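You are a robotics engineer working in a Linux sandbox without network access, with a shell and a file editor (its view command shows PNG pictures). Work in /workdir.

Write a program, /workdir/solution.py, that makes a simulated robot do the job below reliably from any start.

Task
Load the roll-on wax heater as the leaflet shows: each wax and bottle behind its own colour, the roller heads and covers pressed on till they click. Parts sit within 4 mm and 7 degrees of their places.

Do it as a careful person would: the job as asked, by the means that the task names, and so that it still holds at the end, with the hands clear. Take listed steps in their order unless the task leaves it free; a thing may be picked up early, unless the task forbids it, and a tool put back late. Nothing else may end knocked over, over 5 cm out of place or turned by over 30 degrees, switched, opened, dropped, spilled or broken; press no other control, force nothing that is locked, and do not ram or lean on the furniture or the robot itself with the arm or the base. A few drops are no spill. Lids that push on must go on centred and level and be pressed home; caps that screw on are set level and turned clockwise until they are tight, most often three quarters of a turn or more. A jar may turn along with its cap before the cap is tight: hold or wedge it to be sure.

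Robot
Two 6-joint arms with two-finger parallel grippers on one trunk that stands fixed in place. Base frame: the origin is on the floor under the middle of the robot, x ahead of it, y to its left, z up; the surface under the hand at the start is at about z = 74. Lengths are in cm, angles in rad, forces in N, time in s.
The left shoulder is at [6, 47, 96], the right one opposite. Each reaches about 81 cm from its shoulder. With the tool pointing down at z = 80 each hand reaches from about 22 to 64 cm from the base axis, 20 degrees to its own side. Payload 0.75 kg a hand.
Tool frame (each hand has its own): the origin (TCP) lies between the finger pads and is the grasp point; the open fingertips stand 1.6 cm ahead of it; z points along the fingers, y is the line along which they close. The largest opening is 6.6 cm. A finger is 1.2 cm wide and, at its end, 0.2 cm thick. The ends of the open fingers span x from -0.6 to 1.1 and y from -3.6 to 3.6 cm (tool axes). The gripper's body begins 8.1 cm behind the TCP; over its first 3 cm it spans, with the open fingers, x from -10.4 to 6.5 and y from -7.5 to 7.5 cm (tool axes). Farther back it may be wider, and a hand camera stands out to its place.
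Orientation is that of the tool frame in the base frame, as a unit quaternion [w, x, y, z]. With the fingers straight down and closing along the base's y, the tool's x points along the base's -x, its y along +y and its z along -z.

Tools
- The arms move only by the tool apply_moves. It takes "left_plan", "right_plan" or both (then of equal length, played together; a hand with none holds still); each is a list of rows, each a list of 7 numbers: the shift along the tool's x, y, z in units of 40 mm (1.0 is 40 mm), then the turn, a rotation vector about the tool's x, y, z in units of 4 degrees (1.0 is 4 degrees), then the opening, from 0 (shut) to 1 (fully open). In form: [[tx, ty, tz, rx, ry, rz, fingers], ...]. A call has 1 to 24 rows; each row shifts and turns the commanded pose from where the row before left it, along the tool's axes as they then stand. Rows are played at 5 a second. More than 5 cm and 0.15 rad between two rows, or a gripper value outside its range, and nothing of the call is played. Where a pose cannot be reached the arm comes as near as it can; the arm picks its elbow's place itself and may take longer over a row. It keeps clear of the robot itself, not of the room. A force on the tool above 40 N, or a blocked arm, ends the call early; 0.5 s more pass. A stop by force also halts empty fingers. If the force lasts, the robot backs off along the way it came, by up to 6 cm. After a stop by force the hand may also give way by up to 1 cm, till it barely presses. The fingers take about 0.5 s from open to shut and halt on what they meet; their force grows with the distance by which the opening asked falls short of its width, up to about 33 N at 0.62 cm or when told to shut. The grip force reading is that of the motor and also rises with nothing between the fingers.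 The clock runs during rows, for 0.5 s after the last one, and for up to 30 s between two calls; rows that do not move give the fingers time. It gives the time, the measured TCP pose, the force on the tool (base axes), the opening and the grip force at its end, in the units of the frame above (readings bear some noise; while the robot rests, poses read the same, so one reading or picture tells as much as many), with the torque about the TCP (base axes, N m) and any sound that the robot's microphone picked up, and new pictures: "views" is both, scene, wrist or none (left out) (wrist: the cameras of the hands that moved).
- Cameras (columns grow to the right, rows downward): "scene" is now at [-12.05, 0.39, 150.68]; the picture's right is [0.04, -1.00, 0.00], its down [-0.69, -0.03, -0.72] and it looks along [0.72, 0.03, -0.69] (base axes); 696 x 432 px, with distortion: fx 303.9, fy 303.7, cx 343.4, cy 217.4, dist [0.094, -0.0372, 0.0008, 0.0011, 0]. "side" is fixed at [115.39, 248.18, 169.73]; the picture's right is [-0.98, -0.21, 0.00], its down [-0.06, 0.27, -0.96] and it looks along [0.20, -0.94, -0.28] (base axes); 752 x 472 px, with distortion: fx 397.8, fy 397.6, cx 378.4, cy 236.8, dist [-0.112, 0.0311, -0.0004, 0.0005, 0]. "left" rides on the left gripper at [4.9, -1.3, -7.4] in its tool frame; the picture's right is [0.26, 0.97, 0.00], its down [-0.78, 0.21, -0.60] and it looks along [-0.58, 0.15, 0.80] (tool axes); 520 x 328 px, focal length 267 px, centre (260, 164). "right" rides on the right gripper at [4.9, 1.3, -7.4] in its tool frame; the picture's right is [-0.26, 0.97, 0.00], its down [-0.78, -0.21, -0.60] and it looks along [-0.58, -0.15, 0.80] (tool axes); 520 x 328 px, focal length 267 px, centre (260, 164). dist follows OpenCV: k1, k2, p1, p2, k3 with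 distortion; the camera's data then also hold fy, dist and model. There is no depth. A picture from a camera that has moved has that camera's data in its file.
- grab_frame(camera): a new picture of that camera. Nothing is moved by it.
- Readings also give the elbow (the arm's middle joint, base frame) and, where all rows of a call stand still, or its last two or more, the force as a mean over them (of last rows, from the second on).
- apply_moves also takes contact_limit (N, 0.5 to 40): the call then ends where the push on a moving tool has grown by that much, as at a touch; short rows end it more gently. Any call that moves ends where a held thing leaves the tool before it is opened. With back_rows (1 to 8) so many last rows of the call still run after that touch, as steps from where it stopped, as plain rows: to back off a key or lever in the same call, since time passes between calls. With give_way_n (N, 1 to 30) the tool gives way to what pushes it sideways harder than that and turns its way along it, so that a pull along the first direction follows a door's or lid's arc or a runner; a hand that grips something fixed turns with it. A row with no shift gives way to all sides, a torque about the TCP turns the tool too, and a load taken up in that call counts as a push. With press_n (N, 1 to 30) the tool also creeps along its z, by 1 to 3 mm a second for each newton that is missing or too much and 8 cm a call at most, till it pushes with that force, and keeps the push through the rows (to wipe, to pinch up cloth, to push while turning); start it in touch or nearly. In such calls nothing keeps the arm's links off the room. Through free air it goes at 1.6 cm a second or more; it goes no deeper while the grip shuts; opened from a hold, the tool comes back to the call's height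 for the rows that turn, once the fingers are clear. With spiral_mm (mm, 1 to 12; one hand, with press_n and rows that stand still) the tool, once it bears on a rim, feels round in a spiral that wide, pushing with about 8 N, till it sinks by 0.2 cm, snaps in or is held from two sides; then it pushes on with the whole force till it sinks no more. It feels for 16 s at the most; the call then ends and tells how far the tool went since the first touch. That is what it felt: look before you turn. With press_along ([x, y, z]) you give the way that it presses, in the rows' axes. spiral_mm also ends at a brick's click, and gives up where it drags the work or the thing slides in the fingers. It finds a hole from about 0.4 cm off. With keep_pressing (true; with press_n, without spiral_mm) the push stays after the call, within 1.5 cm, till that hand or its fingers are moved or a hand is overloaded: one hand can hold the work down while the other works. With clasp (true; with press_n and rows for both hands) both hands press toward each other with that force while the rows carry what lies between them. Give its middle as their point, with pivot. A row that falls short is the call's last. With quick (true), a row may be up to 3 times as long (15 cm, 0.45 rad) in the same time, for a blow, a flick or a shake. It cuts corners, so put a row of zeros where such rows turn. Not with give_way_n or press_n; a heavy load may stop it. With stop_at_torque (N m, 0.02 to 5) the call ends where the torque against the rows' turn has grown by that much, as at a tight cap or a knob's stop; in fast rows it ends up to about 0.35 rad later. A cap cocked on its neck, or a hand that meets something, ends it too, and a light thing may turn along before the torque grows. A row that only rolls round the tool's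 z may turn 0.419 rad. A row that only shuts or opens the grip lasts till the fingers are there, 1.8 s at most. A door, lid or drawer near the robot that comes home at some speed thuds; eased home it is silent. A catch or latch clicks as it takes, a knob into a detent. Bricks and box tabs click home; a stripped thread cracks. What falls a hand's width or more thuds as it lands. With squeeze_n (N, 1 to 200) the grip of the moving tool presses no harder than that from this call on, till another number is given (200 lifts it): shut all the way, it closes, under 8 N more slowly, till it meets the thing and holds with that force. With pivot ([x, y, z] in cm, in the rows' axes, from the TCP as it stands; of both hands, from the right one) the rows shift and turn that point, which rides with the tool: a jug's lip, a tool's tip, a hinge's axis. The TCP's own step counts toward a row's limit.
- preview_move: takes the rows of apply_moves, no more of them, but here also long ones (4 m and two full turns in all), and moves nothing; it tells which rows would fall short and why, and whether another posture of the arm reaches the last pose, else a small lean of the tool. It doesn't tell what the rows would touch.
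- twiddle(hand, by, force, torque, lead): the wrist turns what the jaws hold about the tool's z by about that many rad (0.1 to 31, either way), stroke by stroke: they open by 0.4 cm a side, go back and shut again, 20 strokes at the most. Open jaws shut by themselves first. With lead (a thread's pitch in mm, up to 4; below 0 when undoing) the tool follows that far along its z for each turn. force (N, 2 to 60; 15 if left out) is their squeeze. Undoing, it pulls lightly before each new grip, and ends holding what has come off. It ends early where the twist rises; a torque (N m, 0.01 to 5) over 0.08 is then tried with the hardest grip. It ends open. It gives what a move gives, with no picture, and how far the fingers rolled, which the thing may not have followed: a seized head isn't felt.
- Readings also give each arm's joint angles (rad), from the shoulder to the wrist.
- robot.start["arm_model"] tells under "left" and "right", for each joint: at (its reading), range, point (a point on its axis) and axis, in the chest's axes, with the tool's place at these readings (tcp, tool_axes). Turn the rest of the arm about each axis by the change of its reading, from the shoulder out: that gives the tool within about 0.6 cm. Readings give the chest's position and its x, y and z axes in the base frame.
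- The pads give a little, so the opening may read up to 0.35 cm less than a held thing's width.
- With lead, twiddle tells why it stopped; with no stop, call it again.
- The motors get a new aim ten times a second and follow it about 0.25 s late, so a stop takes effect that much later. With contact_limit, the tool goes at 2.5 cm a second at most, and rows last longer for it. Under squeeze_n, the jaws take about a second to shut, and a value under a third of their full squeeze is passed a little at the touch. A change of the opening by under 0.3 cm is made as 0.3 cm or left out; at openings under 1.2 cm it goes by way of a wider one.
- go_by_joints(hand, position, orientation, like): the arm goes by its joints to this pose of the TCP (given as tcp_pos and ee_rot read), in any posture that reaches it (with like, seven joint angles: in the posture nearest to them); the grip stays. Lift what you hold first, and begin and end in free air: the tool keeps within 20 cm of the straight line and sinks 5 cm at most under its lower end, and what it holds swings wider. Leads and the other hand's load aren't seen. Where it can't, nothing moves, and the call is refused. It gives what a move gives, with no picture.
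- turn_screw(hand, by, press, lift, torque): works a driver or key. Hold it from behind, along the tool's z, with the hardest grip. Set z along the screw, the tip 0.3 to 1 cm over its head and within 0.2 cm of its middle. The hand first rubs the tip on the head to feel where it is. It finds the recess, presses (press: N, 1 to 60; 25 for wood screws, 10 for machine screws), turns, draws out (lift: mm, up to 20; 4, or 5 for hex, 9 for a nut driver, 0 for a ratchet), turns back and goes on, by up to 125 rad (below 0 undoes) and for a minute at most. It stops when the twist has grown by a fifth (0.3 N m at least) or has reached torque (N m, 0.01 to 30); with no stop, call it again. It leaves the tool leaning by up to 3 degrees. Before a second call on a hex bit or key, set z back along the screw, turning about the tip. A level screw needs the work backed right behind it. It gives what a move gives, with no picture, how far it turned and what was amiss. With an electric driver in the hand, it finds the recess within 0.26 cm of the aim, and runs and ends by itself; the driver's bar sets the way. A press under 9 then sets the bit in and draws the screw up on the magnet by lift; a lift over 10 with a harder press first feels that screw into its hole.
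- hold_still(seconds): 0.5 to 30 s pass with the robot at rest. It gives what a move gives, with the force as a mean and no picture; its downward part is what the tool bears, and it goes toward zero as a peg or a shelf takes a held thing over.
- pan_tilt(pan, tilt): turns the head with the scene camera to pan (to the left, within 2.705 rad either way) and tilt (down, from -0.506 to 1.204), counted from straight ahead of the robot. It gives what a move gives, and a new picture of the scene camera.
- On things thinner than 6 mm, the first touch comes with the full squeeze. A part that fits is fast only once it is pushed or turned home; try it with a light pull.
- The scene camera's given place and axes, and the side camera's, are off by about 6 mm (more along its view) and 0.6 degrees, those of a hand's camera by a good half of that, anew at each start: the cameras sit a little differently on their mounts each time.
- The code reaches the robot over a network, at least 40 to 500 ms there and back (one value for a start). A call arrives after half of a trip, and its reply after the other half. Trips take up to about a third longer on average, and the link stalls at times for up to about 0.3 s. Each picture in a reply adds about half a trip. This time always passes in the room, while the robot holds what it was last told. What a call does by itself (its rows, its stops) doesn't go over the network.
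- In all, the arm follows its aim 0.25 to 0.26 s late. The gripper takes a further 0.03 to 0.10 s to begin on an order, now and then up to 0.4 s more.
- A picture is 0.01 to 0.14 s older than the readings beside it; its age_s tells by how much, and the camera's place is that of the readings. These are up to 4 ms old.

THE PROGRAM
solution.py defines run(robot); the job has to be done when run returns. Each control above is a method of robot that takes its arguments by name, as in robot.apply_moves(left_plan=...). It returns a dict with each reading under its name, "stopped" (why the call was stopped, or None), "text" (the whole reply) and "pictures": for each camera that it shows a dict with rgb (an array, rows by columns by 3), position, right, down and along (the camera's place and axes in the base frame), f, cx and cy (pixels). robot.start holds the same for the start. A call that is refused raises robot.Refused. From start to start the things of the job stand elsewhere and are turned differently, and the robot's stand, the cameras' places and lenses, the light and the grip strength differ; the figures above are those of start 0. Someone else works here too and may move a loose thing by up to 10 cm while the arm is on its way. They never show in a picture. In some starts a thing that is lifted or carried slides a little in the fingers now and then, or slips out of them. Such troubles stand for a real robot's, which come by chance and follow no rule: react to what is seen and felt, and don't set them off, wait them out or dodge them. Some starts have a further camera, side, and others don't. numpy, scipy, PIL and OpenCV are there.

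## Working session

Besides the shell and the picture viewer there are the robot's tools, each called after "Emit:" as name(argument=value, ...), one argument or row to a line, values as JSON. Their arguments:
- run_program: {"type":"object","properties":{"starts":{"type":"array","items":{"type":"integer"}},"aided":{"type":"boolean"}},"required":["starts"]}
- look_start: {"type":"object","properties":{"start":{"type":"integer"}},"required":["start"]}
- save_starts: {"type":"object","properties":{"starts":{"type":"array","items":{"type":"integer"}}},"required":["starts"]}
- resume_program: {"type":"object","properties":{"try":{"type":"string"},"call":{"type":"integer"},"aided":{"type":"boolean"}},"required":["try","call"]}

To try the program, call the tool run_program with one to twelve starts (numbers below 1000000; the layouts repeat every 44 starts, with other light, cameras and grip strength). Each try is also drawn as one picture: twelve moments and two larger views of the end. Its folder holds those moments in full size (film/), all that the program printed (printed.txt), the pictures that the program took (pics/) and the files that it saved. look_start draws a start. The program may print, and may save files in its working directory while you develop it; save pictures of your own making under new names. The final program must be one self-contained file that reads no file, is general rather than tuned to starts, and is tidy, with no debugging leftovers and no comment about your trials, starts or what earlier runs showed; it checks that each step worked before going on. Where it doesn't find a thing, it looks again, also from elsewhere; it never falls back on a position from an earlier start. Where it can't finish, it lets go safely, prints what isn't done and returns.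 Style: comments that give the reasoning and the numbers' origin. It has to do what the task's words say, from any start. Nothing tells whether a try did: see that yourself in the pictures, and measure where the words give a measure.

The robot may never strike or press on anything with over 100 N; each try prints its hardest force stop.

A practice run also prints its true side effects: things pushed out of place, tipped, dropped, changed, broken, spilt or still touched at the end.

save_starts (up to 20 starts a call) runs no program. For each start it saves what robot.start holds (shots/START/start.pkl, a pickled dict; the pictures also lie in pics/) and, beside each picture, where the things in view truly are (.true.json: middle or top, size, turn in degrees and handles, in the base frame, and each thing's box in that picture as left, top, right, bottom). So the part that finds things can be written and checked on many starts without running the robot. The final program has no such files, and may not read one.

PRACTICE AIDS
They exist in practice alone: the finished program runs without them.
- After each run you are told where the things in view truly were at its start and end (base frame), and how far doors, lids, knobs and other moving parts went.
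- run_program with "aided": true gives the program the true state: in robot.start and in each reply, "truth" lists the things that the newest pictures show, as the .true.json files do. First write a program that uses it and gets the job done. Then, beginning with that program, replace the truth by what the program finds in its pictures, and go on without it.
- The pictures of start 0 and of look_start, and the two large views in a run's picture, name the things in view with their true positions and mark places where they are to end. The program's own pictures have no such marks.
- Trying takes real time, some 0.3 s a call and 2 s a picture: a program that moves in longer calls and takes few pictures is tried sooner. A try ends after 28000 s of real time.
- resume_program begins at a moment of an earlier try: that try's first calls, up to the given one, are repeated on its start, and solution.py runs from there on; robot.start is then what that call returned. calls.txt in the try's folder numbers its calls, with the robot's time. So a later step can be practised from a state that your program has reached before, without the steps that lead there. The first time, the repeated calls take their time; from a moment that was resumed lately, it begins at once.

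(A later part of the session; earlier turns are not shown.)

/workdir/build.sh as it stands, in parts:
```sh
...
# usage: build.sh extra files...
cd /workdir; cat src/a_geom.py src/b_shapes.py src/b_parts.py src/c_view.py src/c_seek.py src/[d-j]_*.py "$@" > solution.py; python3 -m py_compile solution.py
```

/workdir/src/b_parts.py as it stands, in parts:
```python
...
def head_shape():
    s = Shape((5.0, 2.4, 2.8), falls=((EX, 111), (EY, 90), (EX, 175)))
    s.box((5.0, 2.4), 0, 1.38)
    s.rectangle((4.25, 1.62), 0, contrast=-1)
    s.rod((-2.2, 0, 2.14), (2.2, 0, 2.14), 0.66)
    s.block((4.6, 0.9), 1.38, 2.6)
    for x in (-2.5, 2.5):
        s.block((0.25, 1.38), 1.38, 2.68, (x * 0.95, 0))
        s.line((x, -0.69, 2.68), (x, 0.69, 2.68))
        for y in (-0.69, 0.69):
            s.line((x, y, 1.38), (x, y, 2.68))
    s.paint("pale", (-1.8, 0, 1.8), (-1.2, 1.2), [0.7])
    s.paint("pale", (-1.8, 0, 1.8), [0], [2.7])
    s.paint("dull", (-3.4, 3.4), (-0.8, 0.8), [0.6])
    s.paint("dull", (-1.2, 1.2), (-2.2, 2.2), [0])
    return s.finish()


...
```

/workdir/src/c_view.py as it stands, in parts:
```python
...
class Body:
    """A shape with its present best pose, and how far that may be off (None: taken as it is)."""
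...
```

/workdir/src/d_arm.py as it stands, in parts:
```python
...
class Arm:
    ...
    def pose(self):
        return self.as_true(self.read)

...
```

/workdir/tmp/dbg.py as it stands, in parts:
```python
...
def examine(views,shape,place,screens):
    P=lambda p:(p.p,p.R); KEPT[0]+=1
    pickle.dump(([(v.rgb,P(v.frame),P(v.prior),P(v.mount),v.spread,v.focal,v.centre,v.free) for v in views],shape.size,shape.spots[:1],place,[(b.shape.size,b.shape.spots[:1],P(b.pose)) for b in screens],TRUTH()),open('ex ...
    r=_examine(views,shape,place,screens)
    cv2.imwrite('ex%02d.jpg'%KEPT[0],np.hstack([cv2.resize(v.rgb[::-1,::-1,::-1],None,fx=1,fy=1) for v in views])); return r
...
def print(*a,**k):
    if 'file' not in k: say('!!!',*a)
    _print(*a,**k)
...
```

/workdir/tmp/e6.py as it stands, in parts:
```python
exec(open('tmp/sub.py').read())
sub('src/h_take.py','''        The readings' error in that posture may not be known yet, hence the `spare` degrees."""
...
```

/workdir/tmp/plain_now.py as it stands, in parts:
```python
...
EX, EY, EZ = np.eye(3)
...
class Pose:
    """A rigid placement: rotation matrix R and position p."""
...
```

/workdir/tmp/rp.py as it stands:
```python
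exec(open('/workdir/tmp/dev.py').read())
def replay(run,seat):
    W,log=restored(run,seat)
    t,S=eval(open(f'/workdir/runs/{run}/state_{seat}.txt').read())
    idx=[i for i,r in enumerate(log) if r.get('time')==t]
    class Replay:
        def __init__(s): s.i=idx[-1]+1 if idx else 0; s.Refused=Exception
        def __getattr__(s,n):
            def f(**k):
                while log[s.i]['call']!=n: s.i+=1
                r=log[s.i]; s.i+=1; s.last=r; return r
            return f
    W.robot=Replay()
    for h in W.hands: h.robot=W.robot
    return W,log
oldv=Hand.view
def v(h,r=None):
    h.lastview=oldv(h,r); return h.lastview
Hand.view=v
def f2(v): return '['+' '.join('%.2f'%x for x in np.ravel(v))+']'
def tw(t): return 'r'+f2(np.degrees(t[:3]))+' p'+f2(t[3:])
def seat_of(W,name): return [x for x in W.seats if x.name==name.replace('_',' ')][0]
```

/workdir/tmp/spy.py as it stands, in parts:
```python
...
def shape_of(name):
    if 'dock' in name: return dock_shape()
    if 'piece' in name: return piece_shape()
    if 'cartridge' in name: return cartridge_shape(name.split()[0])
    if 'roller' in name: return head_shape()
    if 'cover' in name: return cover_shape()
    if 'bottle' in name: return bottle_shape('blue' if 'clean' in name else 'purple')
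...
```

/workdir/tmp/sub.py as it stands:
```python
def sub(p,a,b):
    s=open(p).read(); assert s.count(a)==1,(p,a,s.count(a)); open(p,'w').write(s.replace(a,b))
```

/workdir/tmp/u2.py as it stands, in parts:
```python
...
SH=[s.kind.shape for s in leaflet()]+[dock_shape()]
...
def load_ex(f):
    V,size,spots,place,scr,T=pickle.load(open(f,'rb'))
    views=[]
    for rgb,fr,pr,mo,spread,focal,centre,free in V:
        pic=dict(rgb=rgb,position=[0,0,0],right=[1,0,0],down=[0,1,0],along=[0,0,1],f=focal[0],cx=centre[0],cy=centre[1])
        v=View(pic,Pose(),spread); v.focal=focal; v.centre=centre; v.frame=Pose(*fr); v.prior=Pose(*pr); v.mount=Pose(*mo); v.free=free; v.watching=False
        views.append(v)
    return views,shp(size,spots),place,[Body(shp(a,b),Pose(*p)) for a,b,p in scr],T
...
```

View /workdir/tmp/a.png

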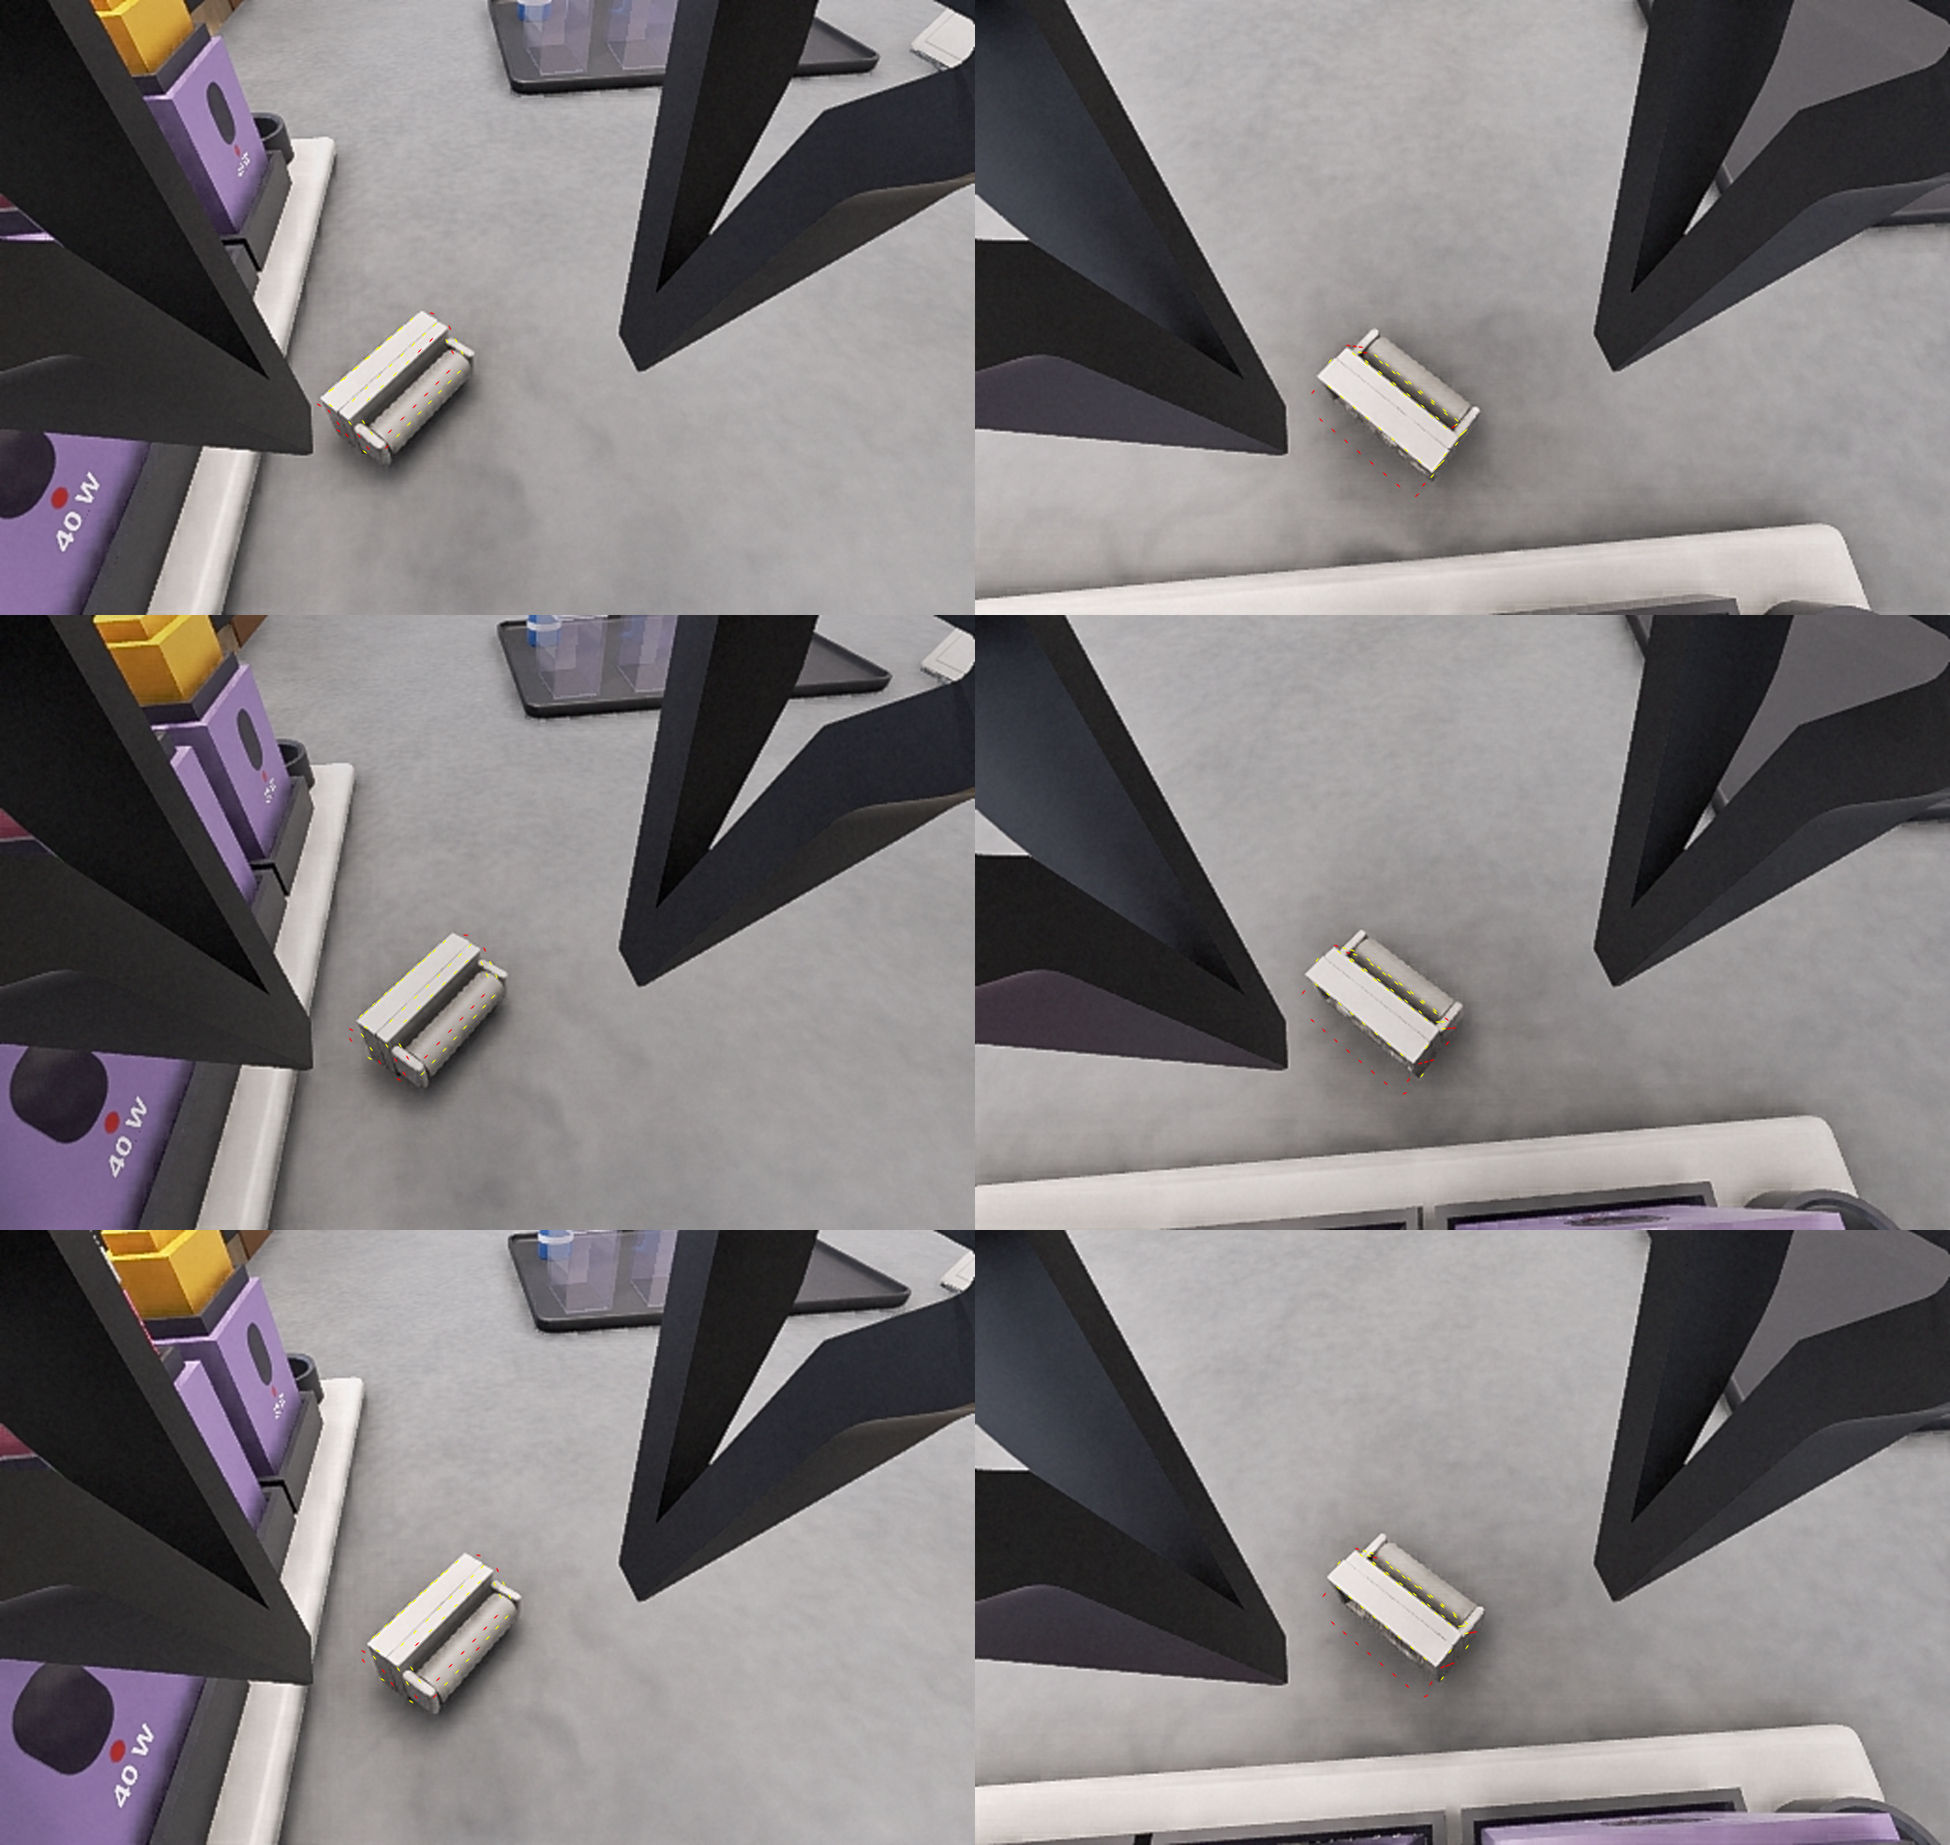

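```bash
cd /workdir; sed -n 140,348p src/c_view.py; cat tmp/t75.py
```

```text
        flat = pixels.reshape(len(pixels), -1, 2).astype(np.float32)
        values = cv2.remap(image, flat[..., 0], flat[..., 1], cv2.INTER_CUBIC,
                           borderMode=cv2.BORDER_REPLICATE)
        return values.reshape(pixels.shape[:-1] + image.shape[2:])


class Body:
    """A shape with its present best pose, and how far that may be off (None: taken as it is)."""

    def __init__(self, shape, pose, spread=None):
        self.shape, self.pose, self.prior, self.spread = shape, pose, pose, spread
        self.astray = False

    @property
    def middle(self):
        return self.pose.carry((0, 0, self.shape.size[2] / 2))

    @property
    def corners(self):
        return self.pose.carry(self.shape.size * list(itertools.product((-0.5, 0.5), (-0.5, 0.5), (0, 1))))


def gap(movers, obstacles, enough=5.0):
    """The least distance between two sets of bodies, or `enough` if it is more."""
    for a, b in itertools.product(movers, obstacles):
        reach = (np.linalg.norm(a.shape.size) + np.linalg.norm(b.shape.size)) / 2
        if np.linalg.norm(a.middle - b.middle) < reach + enough:
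            enough = min(enough, *(x.shape.distance((x.pose.inverse() * y.pose).carry(y.shape.hull))
                                   for x, y in ((a, b), (b, a))))
    return enough


def in_sight(eye, points, owner, bodies):
    """Which points of `owner` no body hides. Clear plastic hides only its own far edges."""
    keep = np.ones(len(points), bool)
    for body in bodies:
        back = body.pose.inverse()
        # A hand hides nothing from its own camera beyond what that picture's mask covers.
        if (body is owner or not body.shape.clear) and not (body.shape.hand and np.linalg.norm(back.carry(eye)) < 11):
            keep[keep] = ~body.shape.hides(back.carry(eye), back.carry(points[keep]))
    return keep


class Trace:
    """The edges of one body that one view can see, and the picture's steps across them."""
    STEP = 0.5

    def __init__(self, view, body, bodies):
        self.view, self.body = view, body
        eye = view.camera.p
        rows = body.shape.edges(body.pose.inverse().carry(eye))
        points = body.pose.carry(rows[:, :3])
        keep = view.sees(*view.project(points))
        self.index = np.flatnonzero(keep)
        rows, points = rows[keep], points[keep]
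        keep = in_sight(eye, points, body, bodies)
        rows, points, self.index = rows[keep], points[keep], self.index[keep]
        slopes = view.slopes(points)
        along = np.einsum("nij,nj->ni", slopes, rows[:, 3:6] @ body.pose.R.T)
        side = np.einsum("nij,nj->ni", slopes, rows[:, 6:9] @ body.pose.R.T)
        self.local = rows[:, :3]
        self.pixels = view.project(points)[0]
        self.length = np.linalg.norm(along, axis=1) * body.shape.spacing
        self.along = unit(along)
        self.normal = self.along[:, ::-1] * (1, -1)
        self.contrast = rows[:, 9] * np.sign((side * self.normal).sum(1))
        # A sample that is foreshortened to a few pixels tells less than a long one.
        self.weight = rows[:, 10] * np.clip(self.length / 6, 0, 1)

    def __len__(self):
        return len(self.local)

    def search(self, reach):
        """Finds the steps of colour within `reach` pixels of each sample, to a part of a pixel."""
        offsets = np.arange(-reach - 1.5, reach + 1.51, self.STEP)
        taps = np.linspace(-0.5, 0.5, 5)[:, None] * np.clip(self.length, 3, 12)[:, None, None]
        grid = self.pixels[:, None, None] + taps[:, :, None] * self.along[:, None, None] \
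            + offsets[:, None] * self.normal[:, None, None]
        profile = self.view.sample(grid).mean(1)
        change = (profile[:, 3:] + profile[:, 2:-1] - profile[:, 1:-2] - profile[:, :-3]) / 2
        bright = change.mean(2)
        strength = np.sqrt((change ** 2).mean(2))
        left, mid, right = strength[:, :-2], strength[:, 1:-1], strength[:, 2:]
        peak = (mid > left) & (mid >= right) & (bright[:, 1:-1] * self.contrast[:, None] >= 0)
        between = 0.5 * (left - right) / np.minimum(left - 2 * mid + right, -1e-6)
        self.found = (offsets[2:-3] + self.STEP / 2) + self.STEP * np.clip(between, -0.5, 0.5)
        # Grain gives steps of some 3 grey levels; beside a strong step, a weak one is its halo.
        nearby = cv2.dilate(mid, np.ones((1, 11), np.uint8))
        self.belief = peak * mid ** 2 / (mid ** 2 + 7.0 ** 2) * (mid / np.maximum(nearby, 1e-3)) ** 2

    def misfit(self, blur):
        """For each sample: how far the likeliest step lies from the model's edge, and its worth."""
        points = self.body.pose.carry(self.local)
        at = ((self.view.project(points)[0] - self.pixels) * self.normal).sum(1)
        miss = self.found - at[:, None]
        odds = self.belief * np.exp(-0.5 * (miss / blur) ** 2)
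        total = odds.sum(1)
        return points, (odds * miss).sum(1) / np.maximum(total, 1e-9), total / (total + 0.15)


def fit(views, bodies, screens=(), blurs=(3, 2, 1.3, 0.8)):
    """Moves the views and the free bodies till the model's edges lie on the pictures' steps.

    Gauss-Newton on all twists at once, each held to its prior by its spread. `blurs` is how many
    pixels a step may lie off in each round; `screens` only hide.
    Leaves on each body `shown`, the amount of its visible edges, and `support`, the share found."""
    free = [b for b in bodies if b.spread is not None]
    slot = {id(x): slice(6 * k, 6 * k + 6) for k, x in enumerate(list(views) + free)}
    stiffness = np.concatenate([1 / x.spread ** 2 for x in list(views) + free])
    traces = []

    def add(view, body, points, slopes, miss, weight):
        J = np.zeros((len(miss), len(stiffness)))
        J[:, slot[id(view)]] = -np.c_[np.cross(points - view.frame.p, slopes), slopes]
        if body.spread is not None:
            J[:, slot[id(body)]] = np.c_[np.cross(points - body.pose.p, slopes), slopes]
        return J.T @ (J * weight[:, None]), J.T @ (weight * miss)

    for blur in blurs:
        traces = [t for t in (Trace(v, b, [*bodies, *screens]) for v in views for b in bodies) if len(t)]
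        for t in traces:
            t.search(2.5 * blur + 1)
        for _ in range(4):
            A = np.diag(stiffness)
            b = -stiffness * np.concatenate([v.frame.twist_from(v.prior) for v in views]
                                            + [x.pose.twist_from(x.prior) for x in free])
            terms = []
            for t in traces:
                points, miss, worth = t.misfit(blur)
                slopes = np.einsum("ni,nij->nj", t.normal, t.view.slopes(points))
                # Neighbouring samples err together, so each counts as if it were 1.5 blurs off.
                terms.append(add(t.view, t.body, points, slopes, miss, worth * t.weight / (1.5 * blur) ** 2))
            for dA, db in terms:
                A, b = A + dA, b + db
            step = np.linalg.solve(A, b)
            for v in views:
                v.frame = v.frame.moved(step[slot[id(v)]])
            for x in free:
                x.pose = x.pose.moved(step[slot[id(x)]])
    for body in bodies:
        mine = [t for t in traces if t.body is body]
        body.shown = sum(t.weight.sum() for t in mine)
        body.support = sum((t.misfit(0.7)[2] * t.weight).sum() for t in mine) / max(body.shown, 1e-9)


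def merit(body):
    """A third of a fitted body's edge samples meet some step of the picture by chance."""
    return (body.support - 0.35) * body.shown


def look_up(view, maps, rows, shifts):
    """The weighted mean of the maps at points (rows: point, map's number, weight), for each shift."""
    rows = rows[::1 + len(rows) // 200]
    pixels = view.project((rows[:, :3] + shifts[:, None]).astype(np.float32))[0]
    x = np.clip(pixels[..., 0] + 0.5, 0, view.width - 1).astype(int)
    y = np.clip(pixels[..., 1] + 0.5, 0, view.height - 1).astype(int)
    return maps[rows[:, 3].astype(int), y, x] @ rows[:, 4] / max(rows[:, 4].sum(), 3)


def scan(view, movers, bodies, shifts, least=0.0):
    """How well the picture shows the movers at each of these shifts: (edges, colours), 0 to 1.

    A sample that a shift takes out of sight counts as not found. Edges are looked up only where
    the colours reach the share `least` of their best, which saves most of the work."""
    eye = view.camera.p
    edges, colours = [], []
    for body in movers:
        t = Trace(view, body, bodies)
        direction = np.round(np.arctan2(t.normal[:, 1], t.normal[:, 0]) * 16 / np.pi).astype(int) % 16
        edges.append(np.c_[body.pose.carry(t.local), direction, t.weight])
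        points = body.pose.carry(body.shape.spots[:, :3])
        keep = view.sees(*view.project(points)) & in_sight(eye, points, body, bodies)
        colours.append(np.c_[points, body.shape.spots[:, 3], np.ones(len(points))][keep])
    colours = look_up(view, view.colour_maps, np.vstack(colours), shifts)
    likely, scores = colours >= least * colours.max(), np.zeros(len(shifts))
    scores[likely] = look_up(view, view.edge_maps, np.vstack(edges), shifts[likely])
    return scores, colours


def grid(u, v, reach, step):
    """Shifts along the directions u and v, on a disc."""
    ticks = np.arange(-int(reach / step), int(reach / step) + 1) * step
    a, b = (m.ravel() for m in np.meshgrid(ticks, ticks))
    keep = np.hypot(a, b) <= reach
    return a[keep, None] * u + b[keep, None] * v


def lock(view, bodies, screens=(), reach=2.0, rolls=(0, -2.5, 2.5, -5, 5), tries=2):
    """Corrects a view whose place is some cm and degrees off, against bodies taken as they are.

    `screens` only hide. Gives the share of the bodies' visible edges that the picture shows."""
    start, camera = view.frame, view.camera
    fixed = [Body(b.shape, b.pose) for b in bodies]
    distance = min(np.linalg.norm(b.middle - camera.p) for b in bodies)
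    guesses = []
    for roll in rolls:
        view.frame = Pose(camera.p, turn(camera.R[:, 2], roll) @ camera.R) * view.mount.inverse()
        small = view.reduced(distance)
        shifts = grid(camera.R[:, 0], camera.R[:, 1], reach, 1.5 * distance / small.focal[0])
        edges, colours = scan(small, fixed, fixed + list(screens), shifts)
        best = np.argmax(edges + 0.5 * colours)
        guesses.append((edges[best] + 0.5 * colours[best], view.frame.shifted(-shifts[best])))
    results = []
    for _, view.frame in [(0, start), *sorted(guesses, key=lambda g: -g[0])[:tries]]:
        fit([view], fixed, screens, (3.5, 2.5, 1.6, 1.0))
        found = sum(b.support * b.shown for b in fixed)
        results.append((sum(map(merit, fixed)), found / max(sum(b.shown for b in fixed), 5), view.frame))
    _, support, view.frame = max(results, key=lambda r: r[0])
    return support
exec(open('/workdir/tmp/rp.py').read())
import os
runs=sorted(r for r in os.listdir('runs') if r[:3] in('029','033','028','026','027') and os.path.exists(f'runs/{r}/log.pkl'))
st=pickle.load(open(f'/workdir/shots/0/start.pkl','rb')); H={n:Hand(Dummy(st),n) for n in('left','right')}
out=[]
for run in runs[int(sys.argv[1])::2]:
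    f=open(f'runs/{run}/log.pkl','rb'); i=0
    while True:
        try: r=pickle.load(f)
        except Exception: break
        i+=1
        if r['call']!='apply_moves': continue
        n='left' if 'left_plan' in r['args'] else 'right'; h=H[n]; h.note(r)
        m=re.search(r'out of reach[^\n]*',r['text'])
        P=np.vstack([b.pose.carry(b.shape.hull) for b in h.bodies(h.read)])
        d=np.linalg.norm(P[:,:2]-h.shoulder[:2],axis=1); k=P[:,2]<103
        out.append((run,i,n,d[k].min(initial=99),np.linalg.norm((h.read.p-h.shoulder)[:2]),h.read.p,np.degrees(h.joints(h.read)),m and m[0][45:]))
pickle.dump(out,open(f'tmp/ped{sys.argv[1]}.pkl','wb'))
```

```bash
cd /workdir; python3 - <<'EOF'
exec(open('tmp/sub.py').read())
sub('src/b_parts.py','falls=((EX, 111), (EY, 90), (EX, 175))','falls=((EX, 111), (EX, 90), (EY, 90), (EX, 175))')
EOF
python3 tmp/u2.py 043_start4418 1 35 47 82; python3 - <<'EOF'
import cv2,numpy as np,re
L=[l for l in open('/workdir/runs/043_start4431/debug.txt') if 'inspect' in l]
idx=[i+1 for i,l in enumerate(L) if 'true [33.5' in l]
print(idx)
EOF
python3 tmp/u2.py 043_start4431 1 7 8; python3 -c "
import cv2; i=cv2.imread('/workdir/tmp/a.png'); cv2.imwrite('/workdir/tmp/a.png',cv2.resize(i,None,fx=.65,fy=.65,interpolation=cv2.INTER_AREA))"
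```

```text
1 [37.20 -0.97 75.25] lean 113 yaw -132 sup 0.66 edges 0.36 col 0.84 shown 114 real False clash []
35 [37.89 -1.65 75.23] lean 89 yaw 48 sup 0.75 edges 0.43 col 0.71 shown 92 real True clash []
47 [37.87 -1.59 75.19] lean 89 yaw 48 sup 0.75 edges 0.42 col 0.71 shown 92 real True clash []
82 [37.87 -1.56 75.18] lean 89 yaw 48 sup 0.77 edges 0.40 col 0.71 shown 92 real True clash []
[1, 7, 8, 9, 16, 17, 18, 20, 21, 22, 23, 30, 31, 32, 33]
1 [34.76 12.04 75.62] lean 93 yaw 118 sup 0.51 edges 0.23 col 0.43 shown 138 real False clash []
7 [33.43 11.54 77.20] lean 90 yaw 3 sup 0.78 edges 0.41 col 0.85 shown 165 real True clash ['[27.94 0.68 75.68]']
8 [33.41 11.47 77.27] lean 91 yaw 5 sup 0.74 edges 0.42 col 0.89 shown 176 real True clash ['[27.94 0.68 75.68]']
```

View /workdir/tmp/a.png

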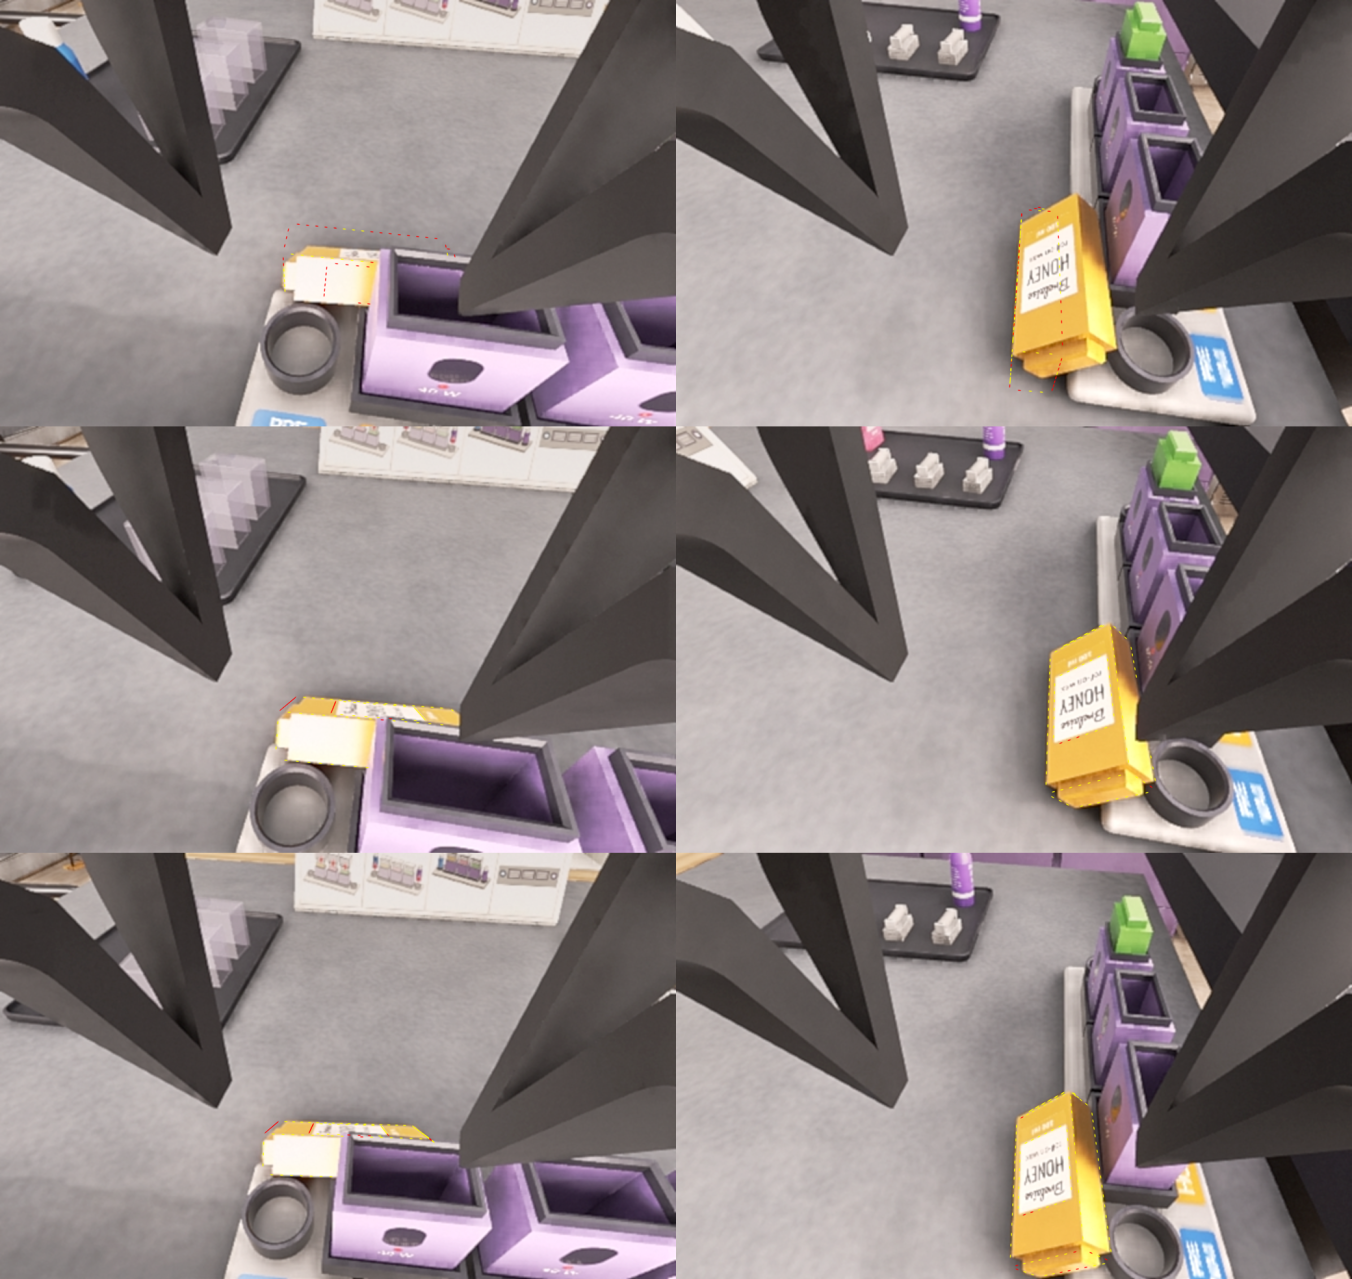

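```bash
cd /workdir; python3 - <<'EOF'
import glob,re
for f in sorted(glob.glob('runs/*/debug.txt')):
    L=open(f).read().split('\n'); seat=''
    for i,l in enumerate(L):
        if ' SEAT ' in l: seat=l.split('SEAT ')[1].split(' t ')[0]
        if 'TROUBLE' in l and 'left the tool' in l:
            nxt=[m for m in L[i+1:i+60] if 'inspect' in m]
            ok=[m for m in nxt if '-> [' in m]
            m=(ok or nxt or [''])[0]
            print(f.split('/')[1],seat,'|',l.split()[0],'|',m.split('true')[-1] if m else '', 'found' if ok else 'NOT')
EOF
```

```text
017_start4  | #30 |  NOT
018_start1  | #31 |  NOT
018_start12 honey roller head | #266 |  NOT
018_start4  | #30 |  NOT
018_start6  | #19 |  NOT
019_start19  | #20 |  NOT
021_start6 rose cartridge | #561 |  [63.7, -34.1, 79.7] tilt 0 yaw -89.0 found
026_start10  | #20 |  [66.6, 42.0, 78.7] tilt 0 yaw -87.0 found
028_start21  | #21 |  NOT
028_start24  | #20 |  NOT
028_start25 rose cover | #350 |  [63.0, 26.0, 77.4] tilt 0 yaw -96.0 found
029_start20 aloe cartridge | #117 |  [47.6, -42.7, 79.7] tilt 0 yaw -102.0 found
029_start26 aloe cartridge | #117 |  [50.5, -24.1, 79.7] tilt 0 yaw -95.0 found
033_start1003  | #20 |  [64.9, 41.7, 78.7] tilt 0 yaw -88.0 found
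033_start38 honey cartridge | #164 |  [62.4, -29.3, 79.7] tilt 0 yaw -84.0 found
035_start3007 rose cover | #368 |  [35.3, 4.8, 77.6] tilt 90 yaw 37.0 found
035_start3100 aloe hand piece | #108 |  [42.0, 2.8, 75.9] tilt 90 yaw -100.0 found
039_start3007 rose cover | #9 |  [60.5, -3.0, 76.9] tilt 0 yaw -13.0 found
040_start3007 rose cover | #9 |  [46.3, 7.8, 75.9] tilt 90 yaw -155.0 found
042_start4403  | #19 |  NOT
042_start4413  | #30 |  NOT
043_start4414 honey cartridge | #323 |  [40.2, 31.6, 75.5] tilt 94 yaw 69.0 found
043_start4418 rose roller head | #316 |  [37.9, -1.7, 75.2] tilt 90 yaw 48.0 NOT
043_start4431 honey cartridge | #182 |  [33.5, 11.8, 76.6] tilt 90 yaw -176.0 NOT
043_start4432 honey cartridge | #155 |  [56.9, -24.0, 79.7] tilt 0 yaw -85.0 found
```

```bash
cd /workdir; cat tmp/t73.py | head -40; ls runs/*/ex*.pkl | cut -d/ -f2 | uniq -c; df -h /workdir | tail -1
```

```text
exec(open('/workdir/tmp/rp.py').read())
import os
def head_log(run,n=40):
    f=open(f'/workdir/runs/{run}/log.pkl','rb'); L=[]
    for _ in range(n):
        try: x=pickle.load(f)
        except Exception: break
        if isinstance(x,list): return x[:n]
        L.append(x)
    return L
runs=sorted(r for r in os.listdir('runs') if r[:3] in('029','033','027','028','026','025','024') and int(r.split('start')[1])<39 and os.path.exists(f'runs/{r}/log.pkl'))
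k=int(sys.argv[1]); out=[]
for run in runs[k::2]:
    s=int(run.split('start')[1]); L=head_log(run)
    if not any(r['call']=='pan_tilt' for r in L[:4]): continue
    st=pickle.load(open(f'/workdir/shots/{s}/start.pkl','rb')); W=Job(Dummy(st)); T=true_bodies(truth_of(s))
    p=[r for r in L if r['call']=='pan_tilt'][0]['pictures']['scene']
    view=View(p,Pose(p['position']),sigmas(.6,.6,.6,.6)); d=W.spot(view,dock_shape(),itertools.product((32,52),(-8,12))); W.move_load(standing(*d.pose.p[:2],TABLE,d.pose.yaw))
    F=[]
    for i,r in enumerate(L[:13]):
        for n in r.get('pictures',{}):
            if n=='scene': continue
            h=W.hands[n=='right']; h.note(r); h.error=h.recalled(h.read); W.travel=lambda *a,**k:r
            for b in W.look_down(h,None):
                idx=[x.kind.shape for x in W.seats].index(b.shape)
                true=any(np.allclose(t.shape.size,b.shape.size) and np.linalg.norm(t.pose.p[:2]-b.pose.p[:2])<2.2 for t in T)
                F.append((i,idx,b.pose.p[:2].round(1).tolist(),round(float(b.score),2),round(float(b.support),2),round(float(b.edges),2),round(float(b.colours),2),true))
    out.append((run,F)); pickle.dump(out,open(f'tmp/sv{k}.pkl','wb'))
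      3 020_start5
     21 021_start2
     45 021_start3
     16 021_start4
     14 021_start6
      1 022_start4
      7 024_start4
      2 025_start4
     13 026_start10
     21 026_start7
     14 026_start8
      7 026_start9
      1 028_start20
      1 028_start21
      1 028_start22
      1 028_start23
      1 028_start24
      2 028_start25
      1 028_start27
      9 028_start30
      1 029_start20
      1 029_start23
      1 029_start26
      1 029_start32
      6 031_start30
      1 032_start30
      1 033_start1003
      1 033_start2010
      1 033_start37
     13 033_start38
      6 035_start3007
      2 035_start3100
     14 035_start3201
      1 035_start39
     21 035_start82
      5 039_start3007
      6 040_start3007
      3 041_start3100
      2 042_start4401
      1 042_start4409
      1 042_start4411
      1 042_start4418
    236 043_start4414
    136 043_start4418
     33 043_start4431
      1 043_start4432
/dev/vda        252G   18G   64G  22% /
```

```bash
cd /workdir; cat > tmp/u3.py <<'EOF'
import sys; argv=sys.argv; sys.argv=argv[:1]
exec(open('/workdir/tmp/u2.py').read())
def shp(size,spots):
    c=[s for s in SH if np.allclose(s.size,size,atol=.3)]
    return ([s for s in c if s.spots[0,3]==spots[0,3]] or c)[0]
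def cases():
    P,N=[],[]
    for f in sorted(glob.glob('/workdir/runs/0[2-9]*/ex*.pkl')):
        if int(f.split('/')[3][:3])<26: continue
        try: V,size,spots,place,scr,T=pickle.load(open(f,'rb'))
        except Exception as e: continue
        sh=shp(size,spots)
        c=[t for t in T or [] if shape_of(t['name']) and np.allclose(shape_of(t['name']).size,sh.size) and shape_of(t['name']).spots[0,3]==sh.spots[0,3] and np.linalg.norm(np.array(t['centre'][:2])-place[:2])<5 and t['centre'][2]<81
           and not any(np.linalg.norm(Body(shp(a,b),Pose(*p)).middle-t['centre'])<2.5 and np.allclose(a,size,atol=.3) for a,b,p in scr)]
        (P if c else N).append((f,c and c[0]))
    return P,N
if argv[1]=='list':
    P,N=cases(); pickle.dump((P,N),open('/workdir/tmp/excases.pkl','wb')); print(len(P),len(N))
else:
    P,N=pickle.load(open('/workdir/tmp/excases.pkl','rb'))
    if len(argv)>3: exec(open(argv[3]).read())
    for f,t in (P if argv[2]=='P' else N[::6])[int(argv[1])::2]:
        views,shape,place,scr,T=load_ex(f); t0=time.time()
        b=examine(views,shape,place,scr)
        err=t and np.linalg.norm(b.middle-t['centre'])
        good=t and b.real and err<1.2 and abs(b.pose.lean-t['tilt'])<12
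        print('OK ' if good or not t and not b.real else 'BAD',f[14:],t and t['name'][-18:],t and 'tilt %d'%t['tilt'],'v%d'%len(views),'err %.1f lean %.0f sup %.2f edges %.2f col %.2f shown %d real %s'%(err or 0,b.pose.lean,b.support,b.edges,b.colours,b.shown,b.real),'%.0fs'%(time.time()-t0),flush=True)
EOF
python3 tmp/u3.py list; cat tmp/both.sh
```

```text
180 388
#!/bin/bash
f=$1; shift
OMP_NUM_THREADS=1 python3 $f 0 "$@" > tmp/o1 2>&1 & OMP_NUM_THREADS=1 python3 $f 1 "$@" > tmp/o2 2>&1; wait; cat tmp/o1 tmp/o2
```

```bash
cd /workdir; time tmp/both.sh tmp/u3.py P > tmp/exP.txt; grep -c OK tmp/exP.txt; sort -k2 tmp/exP.txt | grep BAD | cut -c1-170 | awk '{split($2,a,"/"); c[a[1]]++; if (c[a[1]]<=7) print}'
```

```text
130
BAD 026_start7/ex07.pkl rose wax cartridge tilt 112 v2 err 1.1 lean 74 sup 0.67 edges 0.40 col 0.84 shown 168 real True 3s
BAD 026_start7/ex08.pkl rose wax cartridge tilt 112 v2 err 3.1 lean 104 sup 0.64 edges 0.41 col 0.90 shown 141 real True 2s
BAD 026_start7/ex10.pkl rose wax cartridge tilt 112 v2 err 0.7 lean 79 sup 0.68 edges 0.38 col 0.96 shown 158 real True 3s
BAD 026_start7/ex12.pkl rose wax cartridge tilt 112 v2 err 0.9 lean 77 sup 0.70 edges 0.36 col 0.87 shown 144 real True 2s
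BAD 026_start7/ex14.pkl rose wax cartridge tilt 112 v2 err 1.5 lean 101 sup 0.63 edges 0.42 col 0.91 shown 158 real True 2s
BAD 026_start7/ex16.pkl rose wax cartridge tilt 112 v2 err 0.5 lean 71 sup 0.74 edges 0.46 col 0.85 shown 188 real True 4s
BAD 026_start7/ex20.pkl rose wax cartridge tilt 112 v2 err 1.4 lean 61 sup 0.70 edges 0.48 col 0.88 shown 148 real True 3s
BAD 035_start3007/ex06.pkl heater cover tilt 180 v2 err 0.7 lean 0 sup 0.79 edges 0.49 col 0.74 shown 124 real True 2s
BAD 035_start3201/ex03.pkl rose wax cartridge tilt 1 v2 err 2.0 lean 14 sup 0.52 edges 0.35 col 0.60 shown 196 real False 11s
BAD 035_start3201/ex04.pkl rose wax cartridge tilt 1 v2 err 0.3 lean 2 sup 0.50 edges 0.30 col 0.62 shown 206 real False 10s
BAD 035_start3201/ex05.pkl rose wax cartridge tilt 1 v2 err 6.8 lean 91 sup 0.50 edges 0.25 col 0.53 shown 149 real False 9s
BAD 035_start3201/ex06.pkl rose wax cartridge tilt 1 v2 err 0.7 lean 7 sup 0.52 edges 0.34 col 0.53 shown 215 real False 11s
BAD 035_start3201/ex07.pkl rose wax cartridge tilt 1 v2 err 2.3 lean 15 sup 0.52 edges 0.36 col 0.56 shown 207 real False 11s
BAD 035_start3201/ex08.pkl rose wax cartridge tilt 1 v2 err 0.4 lean 3 sup 0.51 edges 0.29 col 0.68 shown 206 real False 11s
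BAD 035_start3201/ex09.pkl rose wax cartridge tilt 1 v2 err 0.1 lean 2 sup 0.54 edges 0.33 col 0.67 shown 192 real False 10s
BAD 035_start82/ex02.pkl rose wax cartridge tilt 1 v2 err 0.5 lean 5 sup 0.56 edges 0.29 col 0.62 shown 195 real False 10s
BAD 035_start82/ex03.pkl rose wax cartridge tilt 1 v2 err 1.4 lean 7 sup 0.45 edges 0.24 col 0.50 shown 213 real False 2s
BAD 035_start82/ex07.pkl rose wax cartridge tilt 1 v2 err 0.5 lean 5 sup 0.55 edges 0.30 col 0.64 shown 188 real False 11s
BAD 035_start82/ex08.pkl rose wax cartridge tilt 1 v2 err 0.7 lean 8 sup 0.47 edges 0.25 col 0.48 shown 178 real False 4s
BAD 035_start82/ex10.pkl rose wax cartridge tilt 1 v2 err 0.6 lean 7 sup 0.52 edges 0.29 col 0.53 shown 217 real False 10s
BAD 035_start82/ex12.pkl rose wax cartridge tilt 1 v2 err 0.6 lean 5 sup 0.52 edges 0.25 col 0.55 shown 224 real False 10s
BAD 035_start82/ex13.pkl rose wax cartridge tilt 1 v2 err 10.0 lean 94 sup 0.40 edges 0.11 col 0.20 shown 209 real False 2s
BAD 039_start3007/ex01.pkl heater cover tilt 0 v2 err 0.2 lean 4 sup 0.79 edges 0.20 col 0.42 shown 40 real False 1s
BAD 043_start4414/ex04.pkl oney wax cartridge tilt 93 v2 err 1.6 lean 87 sup 0.76 edges 0.54 col 0.81 shown 166 real True 2s
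BAD 043_start4414/ex103.pkl roller head tilt 111 v2 err 0.9 lean 110 sup 0.63 edges 0.21 col 0.62 shown 72 real False 8s
BAD 043_start4414/ex146.pkl roller head tilt 111 v2 err 1.8 lean 118 sup 0.43 edges 0.17 col 0.77 shown 105 real False 9s
BAD 043_start4414/ex156.pkl roller head tilt 111 v2 err 1.6 lean 7 sup 0.43 edges 0.17 col 0.62 shown 90 real False 9s
BAD 043_start4414/ex18.pkl roller head tilt 111 v2 err 4.9 lean 178 sup 0.47 edges 0.14 col 0.42 shown 109 real False 3s
BAD 043_start4414/ex211.pkl roller head tilt 111 v2 err 1.1 lean 9 sup 0.44 edges 0.17 col 0.63 shown 83 real False 8s
BAD 043_start4414/ex222.pkl roller head tilt 111 v2 err 0.8 lean 3 sup 0.41 edges 0.19 col 0.68 shown 96 real False 9s
BAD 043_start4418/ex01.pkl roller head tilt 90 v2 err 1.0 lean 113 sup 0.66 edges 0.36 col 0.84 shown 114 real False 9s
BAD 043_start4418/ex124.pkl roller head tilt 90 v2 err 1.0 lean 113 sup 0.68 edges 0.34 col 0.75 shown 115 real False 9s
BAD 043_start4418/ex94.pkl roller head tilt 90 v1 err 1.0 lean 115 sup 0.64 edges 0.31 col 0.98 shown 61 real False 4s
BAD 043_start4431/ex01.pkl oney wax cartridge tilt 90 v2 err 1.6 lean 93 sup 0.51 edges 0.23 col 0.43 shown 138 real False 2s
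BAD 043_start4431/ex21.pkl oney wax cartridge tilt 90 v2 err 0.7 lean 88 sup 0.50 edges 0.26 col 0.43 shown 129 real False 2s
BAD 043_start4431/ex22.pkl oney wax cartridge tilt 90 v2 err 1.7 lean 91 sup 0.49 edges 0.24 col 0.48 shown 159 real False 2s
BAD 043_start4431/ex23.pkl oney wax cartridge tilt 90 v2 err 1.4 lean 85 sup 0.51 edges 0.28 col 0.48 shown 107 real False 2s
BAD 043_start4431/ex30.pkl oney wax cartridge tilt 90 v2 err 1.7 lean 101 sup 0.44 edges 0.26 col 0.44 shown 112 real False 2s
real	5m5.798s
user	9m33.848s
sys	0m2.207s
```

```bash
cd /workdir; python3 - <<'EOF'
import cv2,numpy as np
ims=[cv2.imread('runs/'+f+'.jpg') for f in ('035_start3201/ex04','035_start82/ex02','026_start7/ex08')]
cv2.imwrite('tmp/a.png',np.vstack(ims))
EOF
grep -c . tmp/exP.txt; sort -k2 tmp/exP.txt | grep -E "3201|start82|4431|start7/" | cut -c1-170 | grep OK
```

```text
180
OK  026_start7/ex01.pkl wax hand piece tilt 8 v2 err 0.2 lean 9 sup 0.73 edges 0.42 col 0.77 shown 182 real True 3s
OK  026_start7/ex02.pkl oney wax cartridge tilt 90 v2 err 0.3 lean 90 sup 0.84 edges 0.52 col 1.00 shown 170 real True 4s
OK  026_start7/ex03.pkl roller head tilt 111 v2 err 0.3 lean 112 sup 0.79 edges 0.45 col 0.85 shown 124 real True 3s
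OK  026_start7/ex04.pkl roller head tilt 0 v2 err 0.4 lean 2 sup 0.84 edges 0.38 col 0.79 shown 89 real True 3s
OK  026_start7/ex05.pkl wax oil bottle tilt 0 v2 err 0.2 lean 0 sup 0.83 edges 0.45 col 0.93 shown 110 real True 1s
OK  026_start7/ex06.pkl roller head tilt 111 v2 err 0.3 lean 112 sup 0.80 edges 0.46 col 0.76 shown 90 real True 3s
OK  026_start7/ex09.pkl rose wax cartridge tilt 112 v2 err 0.8 lean 109 sup 0.84 edges 0.52 col 0.99 shown 187 real True 3s
OK  026_start7/ex11.pkl rose wax cartridge tilt 112 v2 err 0.1 lean 111 sup 0.85 edges 0.53 col 0.95 shown 165 real True 4s
OK  026_start7/ex15.pkl rose wax cartridge tilt 112 v2 err 0.3 lean 109 sup 0.85 edges 0.53 col 0.99 shown 169 real True 3s
OK  026_start7/ex17.pkl wax oil bottle tilt 90 v2 err 0.1 lean 90 sup 0.85 edges 0.37 col 0.75 shown 99 real True 2s
OK  026_start7/ex18.pkl wax oil bottle tilt 0 v2 err 0.2 lean 1 sup 0.84 edges 0.43 col 0.98 shown 109 real True 1s
OK  026_start7/ex19.pkl wax oil bottle tilt 0 v2 err 0.2 lean 1 sup 0.83 edges 0.43 col 0.99 shown 108 real True 1s
OK  035_start3201/ex01.pkl wax hand piece tilt 90 v2 err 0.2 lean 90 sup 0.77 edges 0.49 col 0.67 shown 150 real True 3s
OK  035_start3201/ex02.pkl wax hand piece tilt 0 v2 err 0.7 lean 2 sup 0.74 edges 0.39 col 0.77 shown 193 real True 3s
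OK  035_start82/ex01.pkl wax hand piece tilt 0 v2 err 0.2 lean 1 sup 0.76 edges 0.41 col 0.88 shown 230 real True 3s
OK  035_start82/ex18.pkl roller head tilt 0 v2 err 0.4 lean 1 sup 0.83 edges 0.44 col 0.90 shown 88 real True 3s
OK  043_start4431/ex07.pkl oney wax cartridge tilt 90 v2 err 0.7 lean 90 sup 0.78 edges 0.41 col 0.85 shown 165 real True 2s
OK  043_start4431/ex08.pkl oney wax cartridge tilt 90 v2 err 0.8 lean 91 sup 0.74 edges 0.42 col 0.89 shown 176 real True 2s
OK  043_start4431/ex09.pkl oney wax cartridge tilt 90 v2 err 0.1 lean 90 sup 0.81 edges 0.45 col 0.85 shown 150 real True 2s
OK  043_start4431/ex16.pkl oney wax cartridge tilt 90 v2 err 0.1 lean 90 sup 0.81 edges 0.44 col 0.86 shown 164 real True 2s
OK  043_start4431/ex17.pkl oney wax cartridge tilt 90 v2 err 0.6 lean 90 sup 0.76 edges 0.45 col 0.89 shown 174 real True 3s
OK  043_start4431/ex18.pkl oney wax cartridge tilt 90 v2 err 0.6 lean 90 sup 0.80 edges 0.41 col 0.85 shown 162 real True 3s
OK  043_start4431/ex19.pkl wax oil bottle tilt 0 v2 err 0.5 lean 1 sup 0.80 edges 0.43 col 0.97 shown 106 real True 1s
OK  043_start4431/ex20.pkl oney wax cartridge tilt 90 v2 err 0.1 lean 89 sup 0.81 edges 0.44 col 1.00 shown 145 real True 2s
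OK  043_start4431/ex31.pkl oney wax cartridge tilt 90 v2 err 0.1 lean 89 sup 0.81 edges 0.42 col 1.00 shown 160 real True 2s
OK  043_start4431/ex32.pkl oney wax cartridge tilt 90 v2 err 0.7 lean 90 sup 0.78 edges 0.40 col 0.81 shown 148 real True 3s
```

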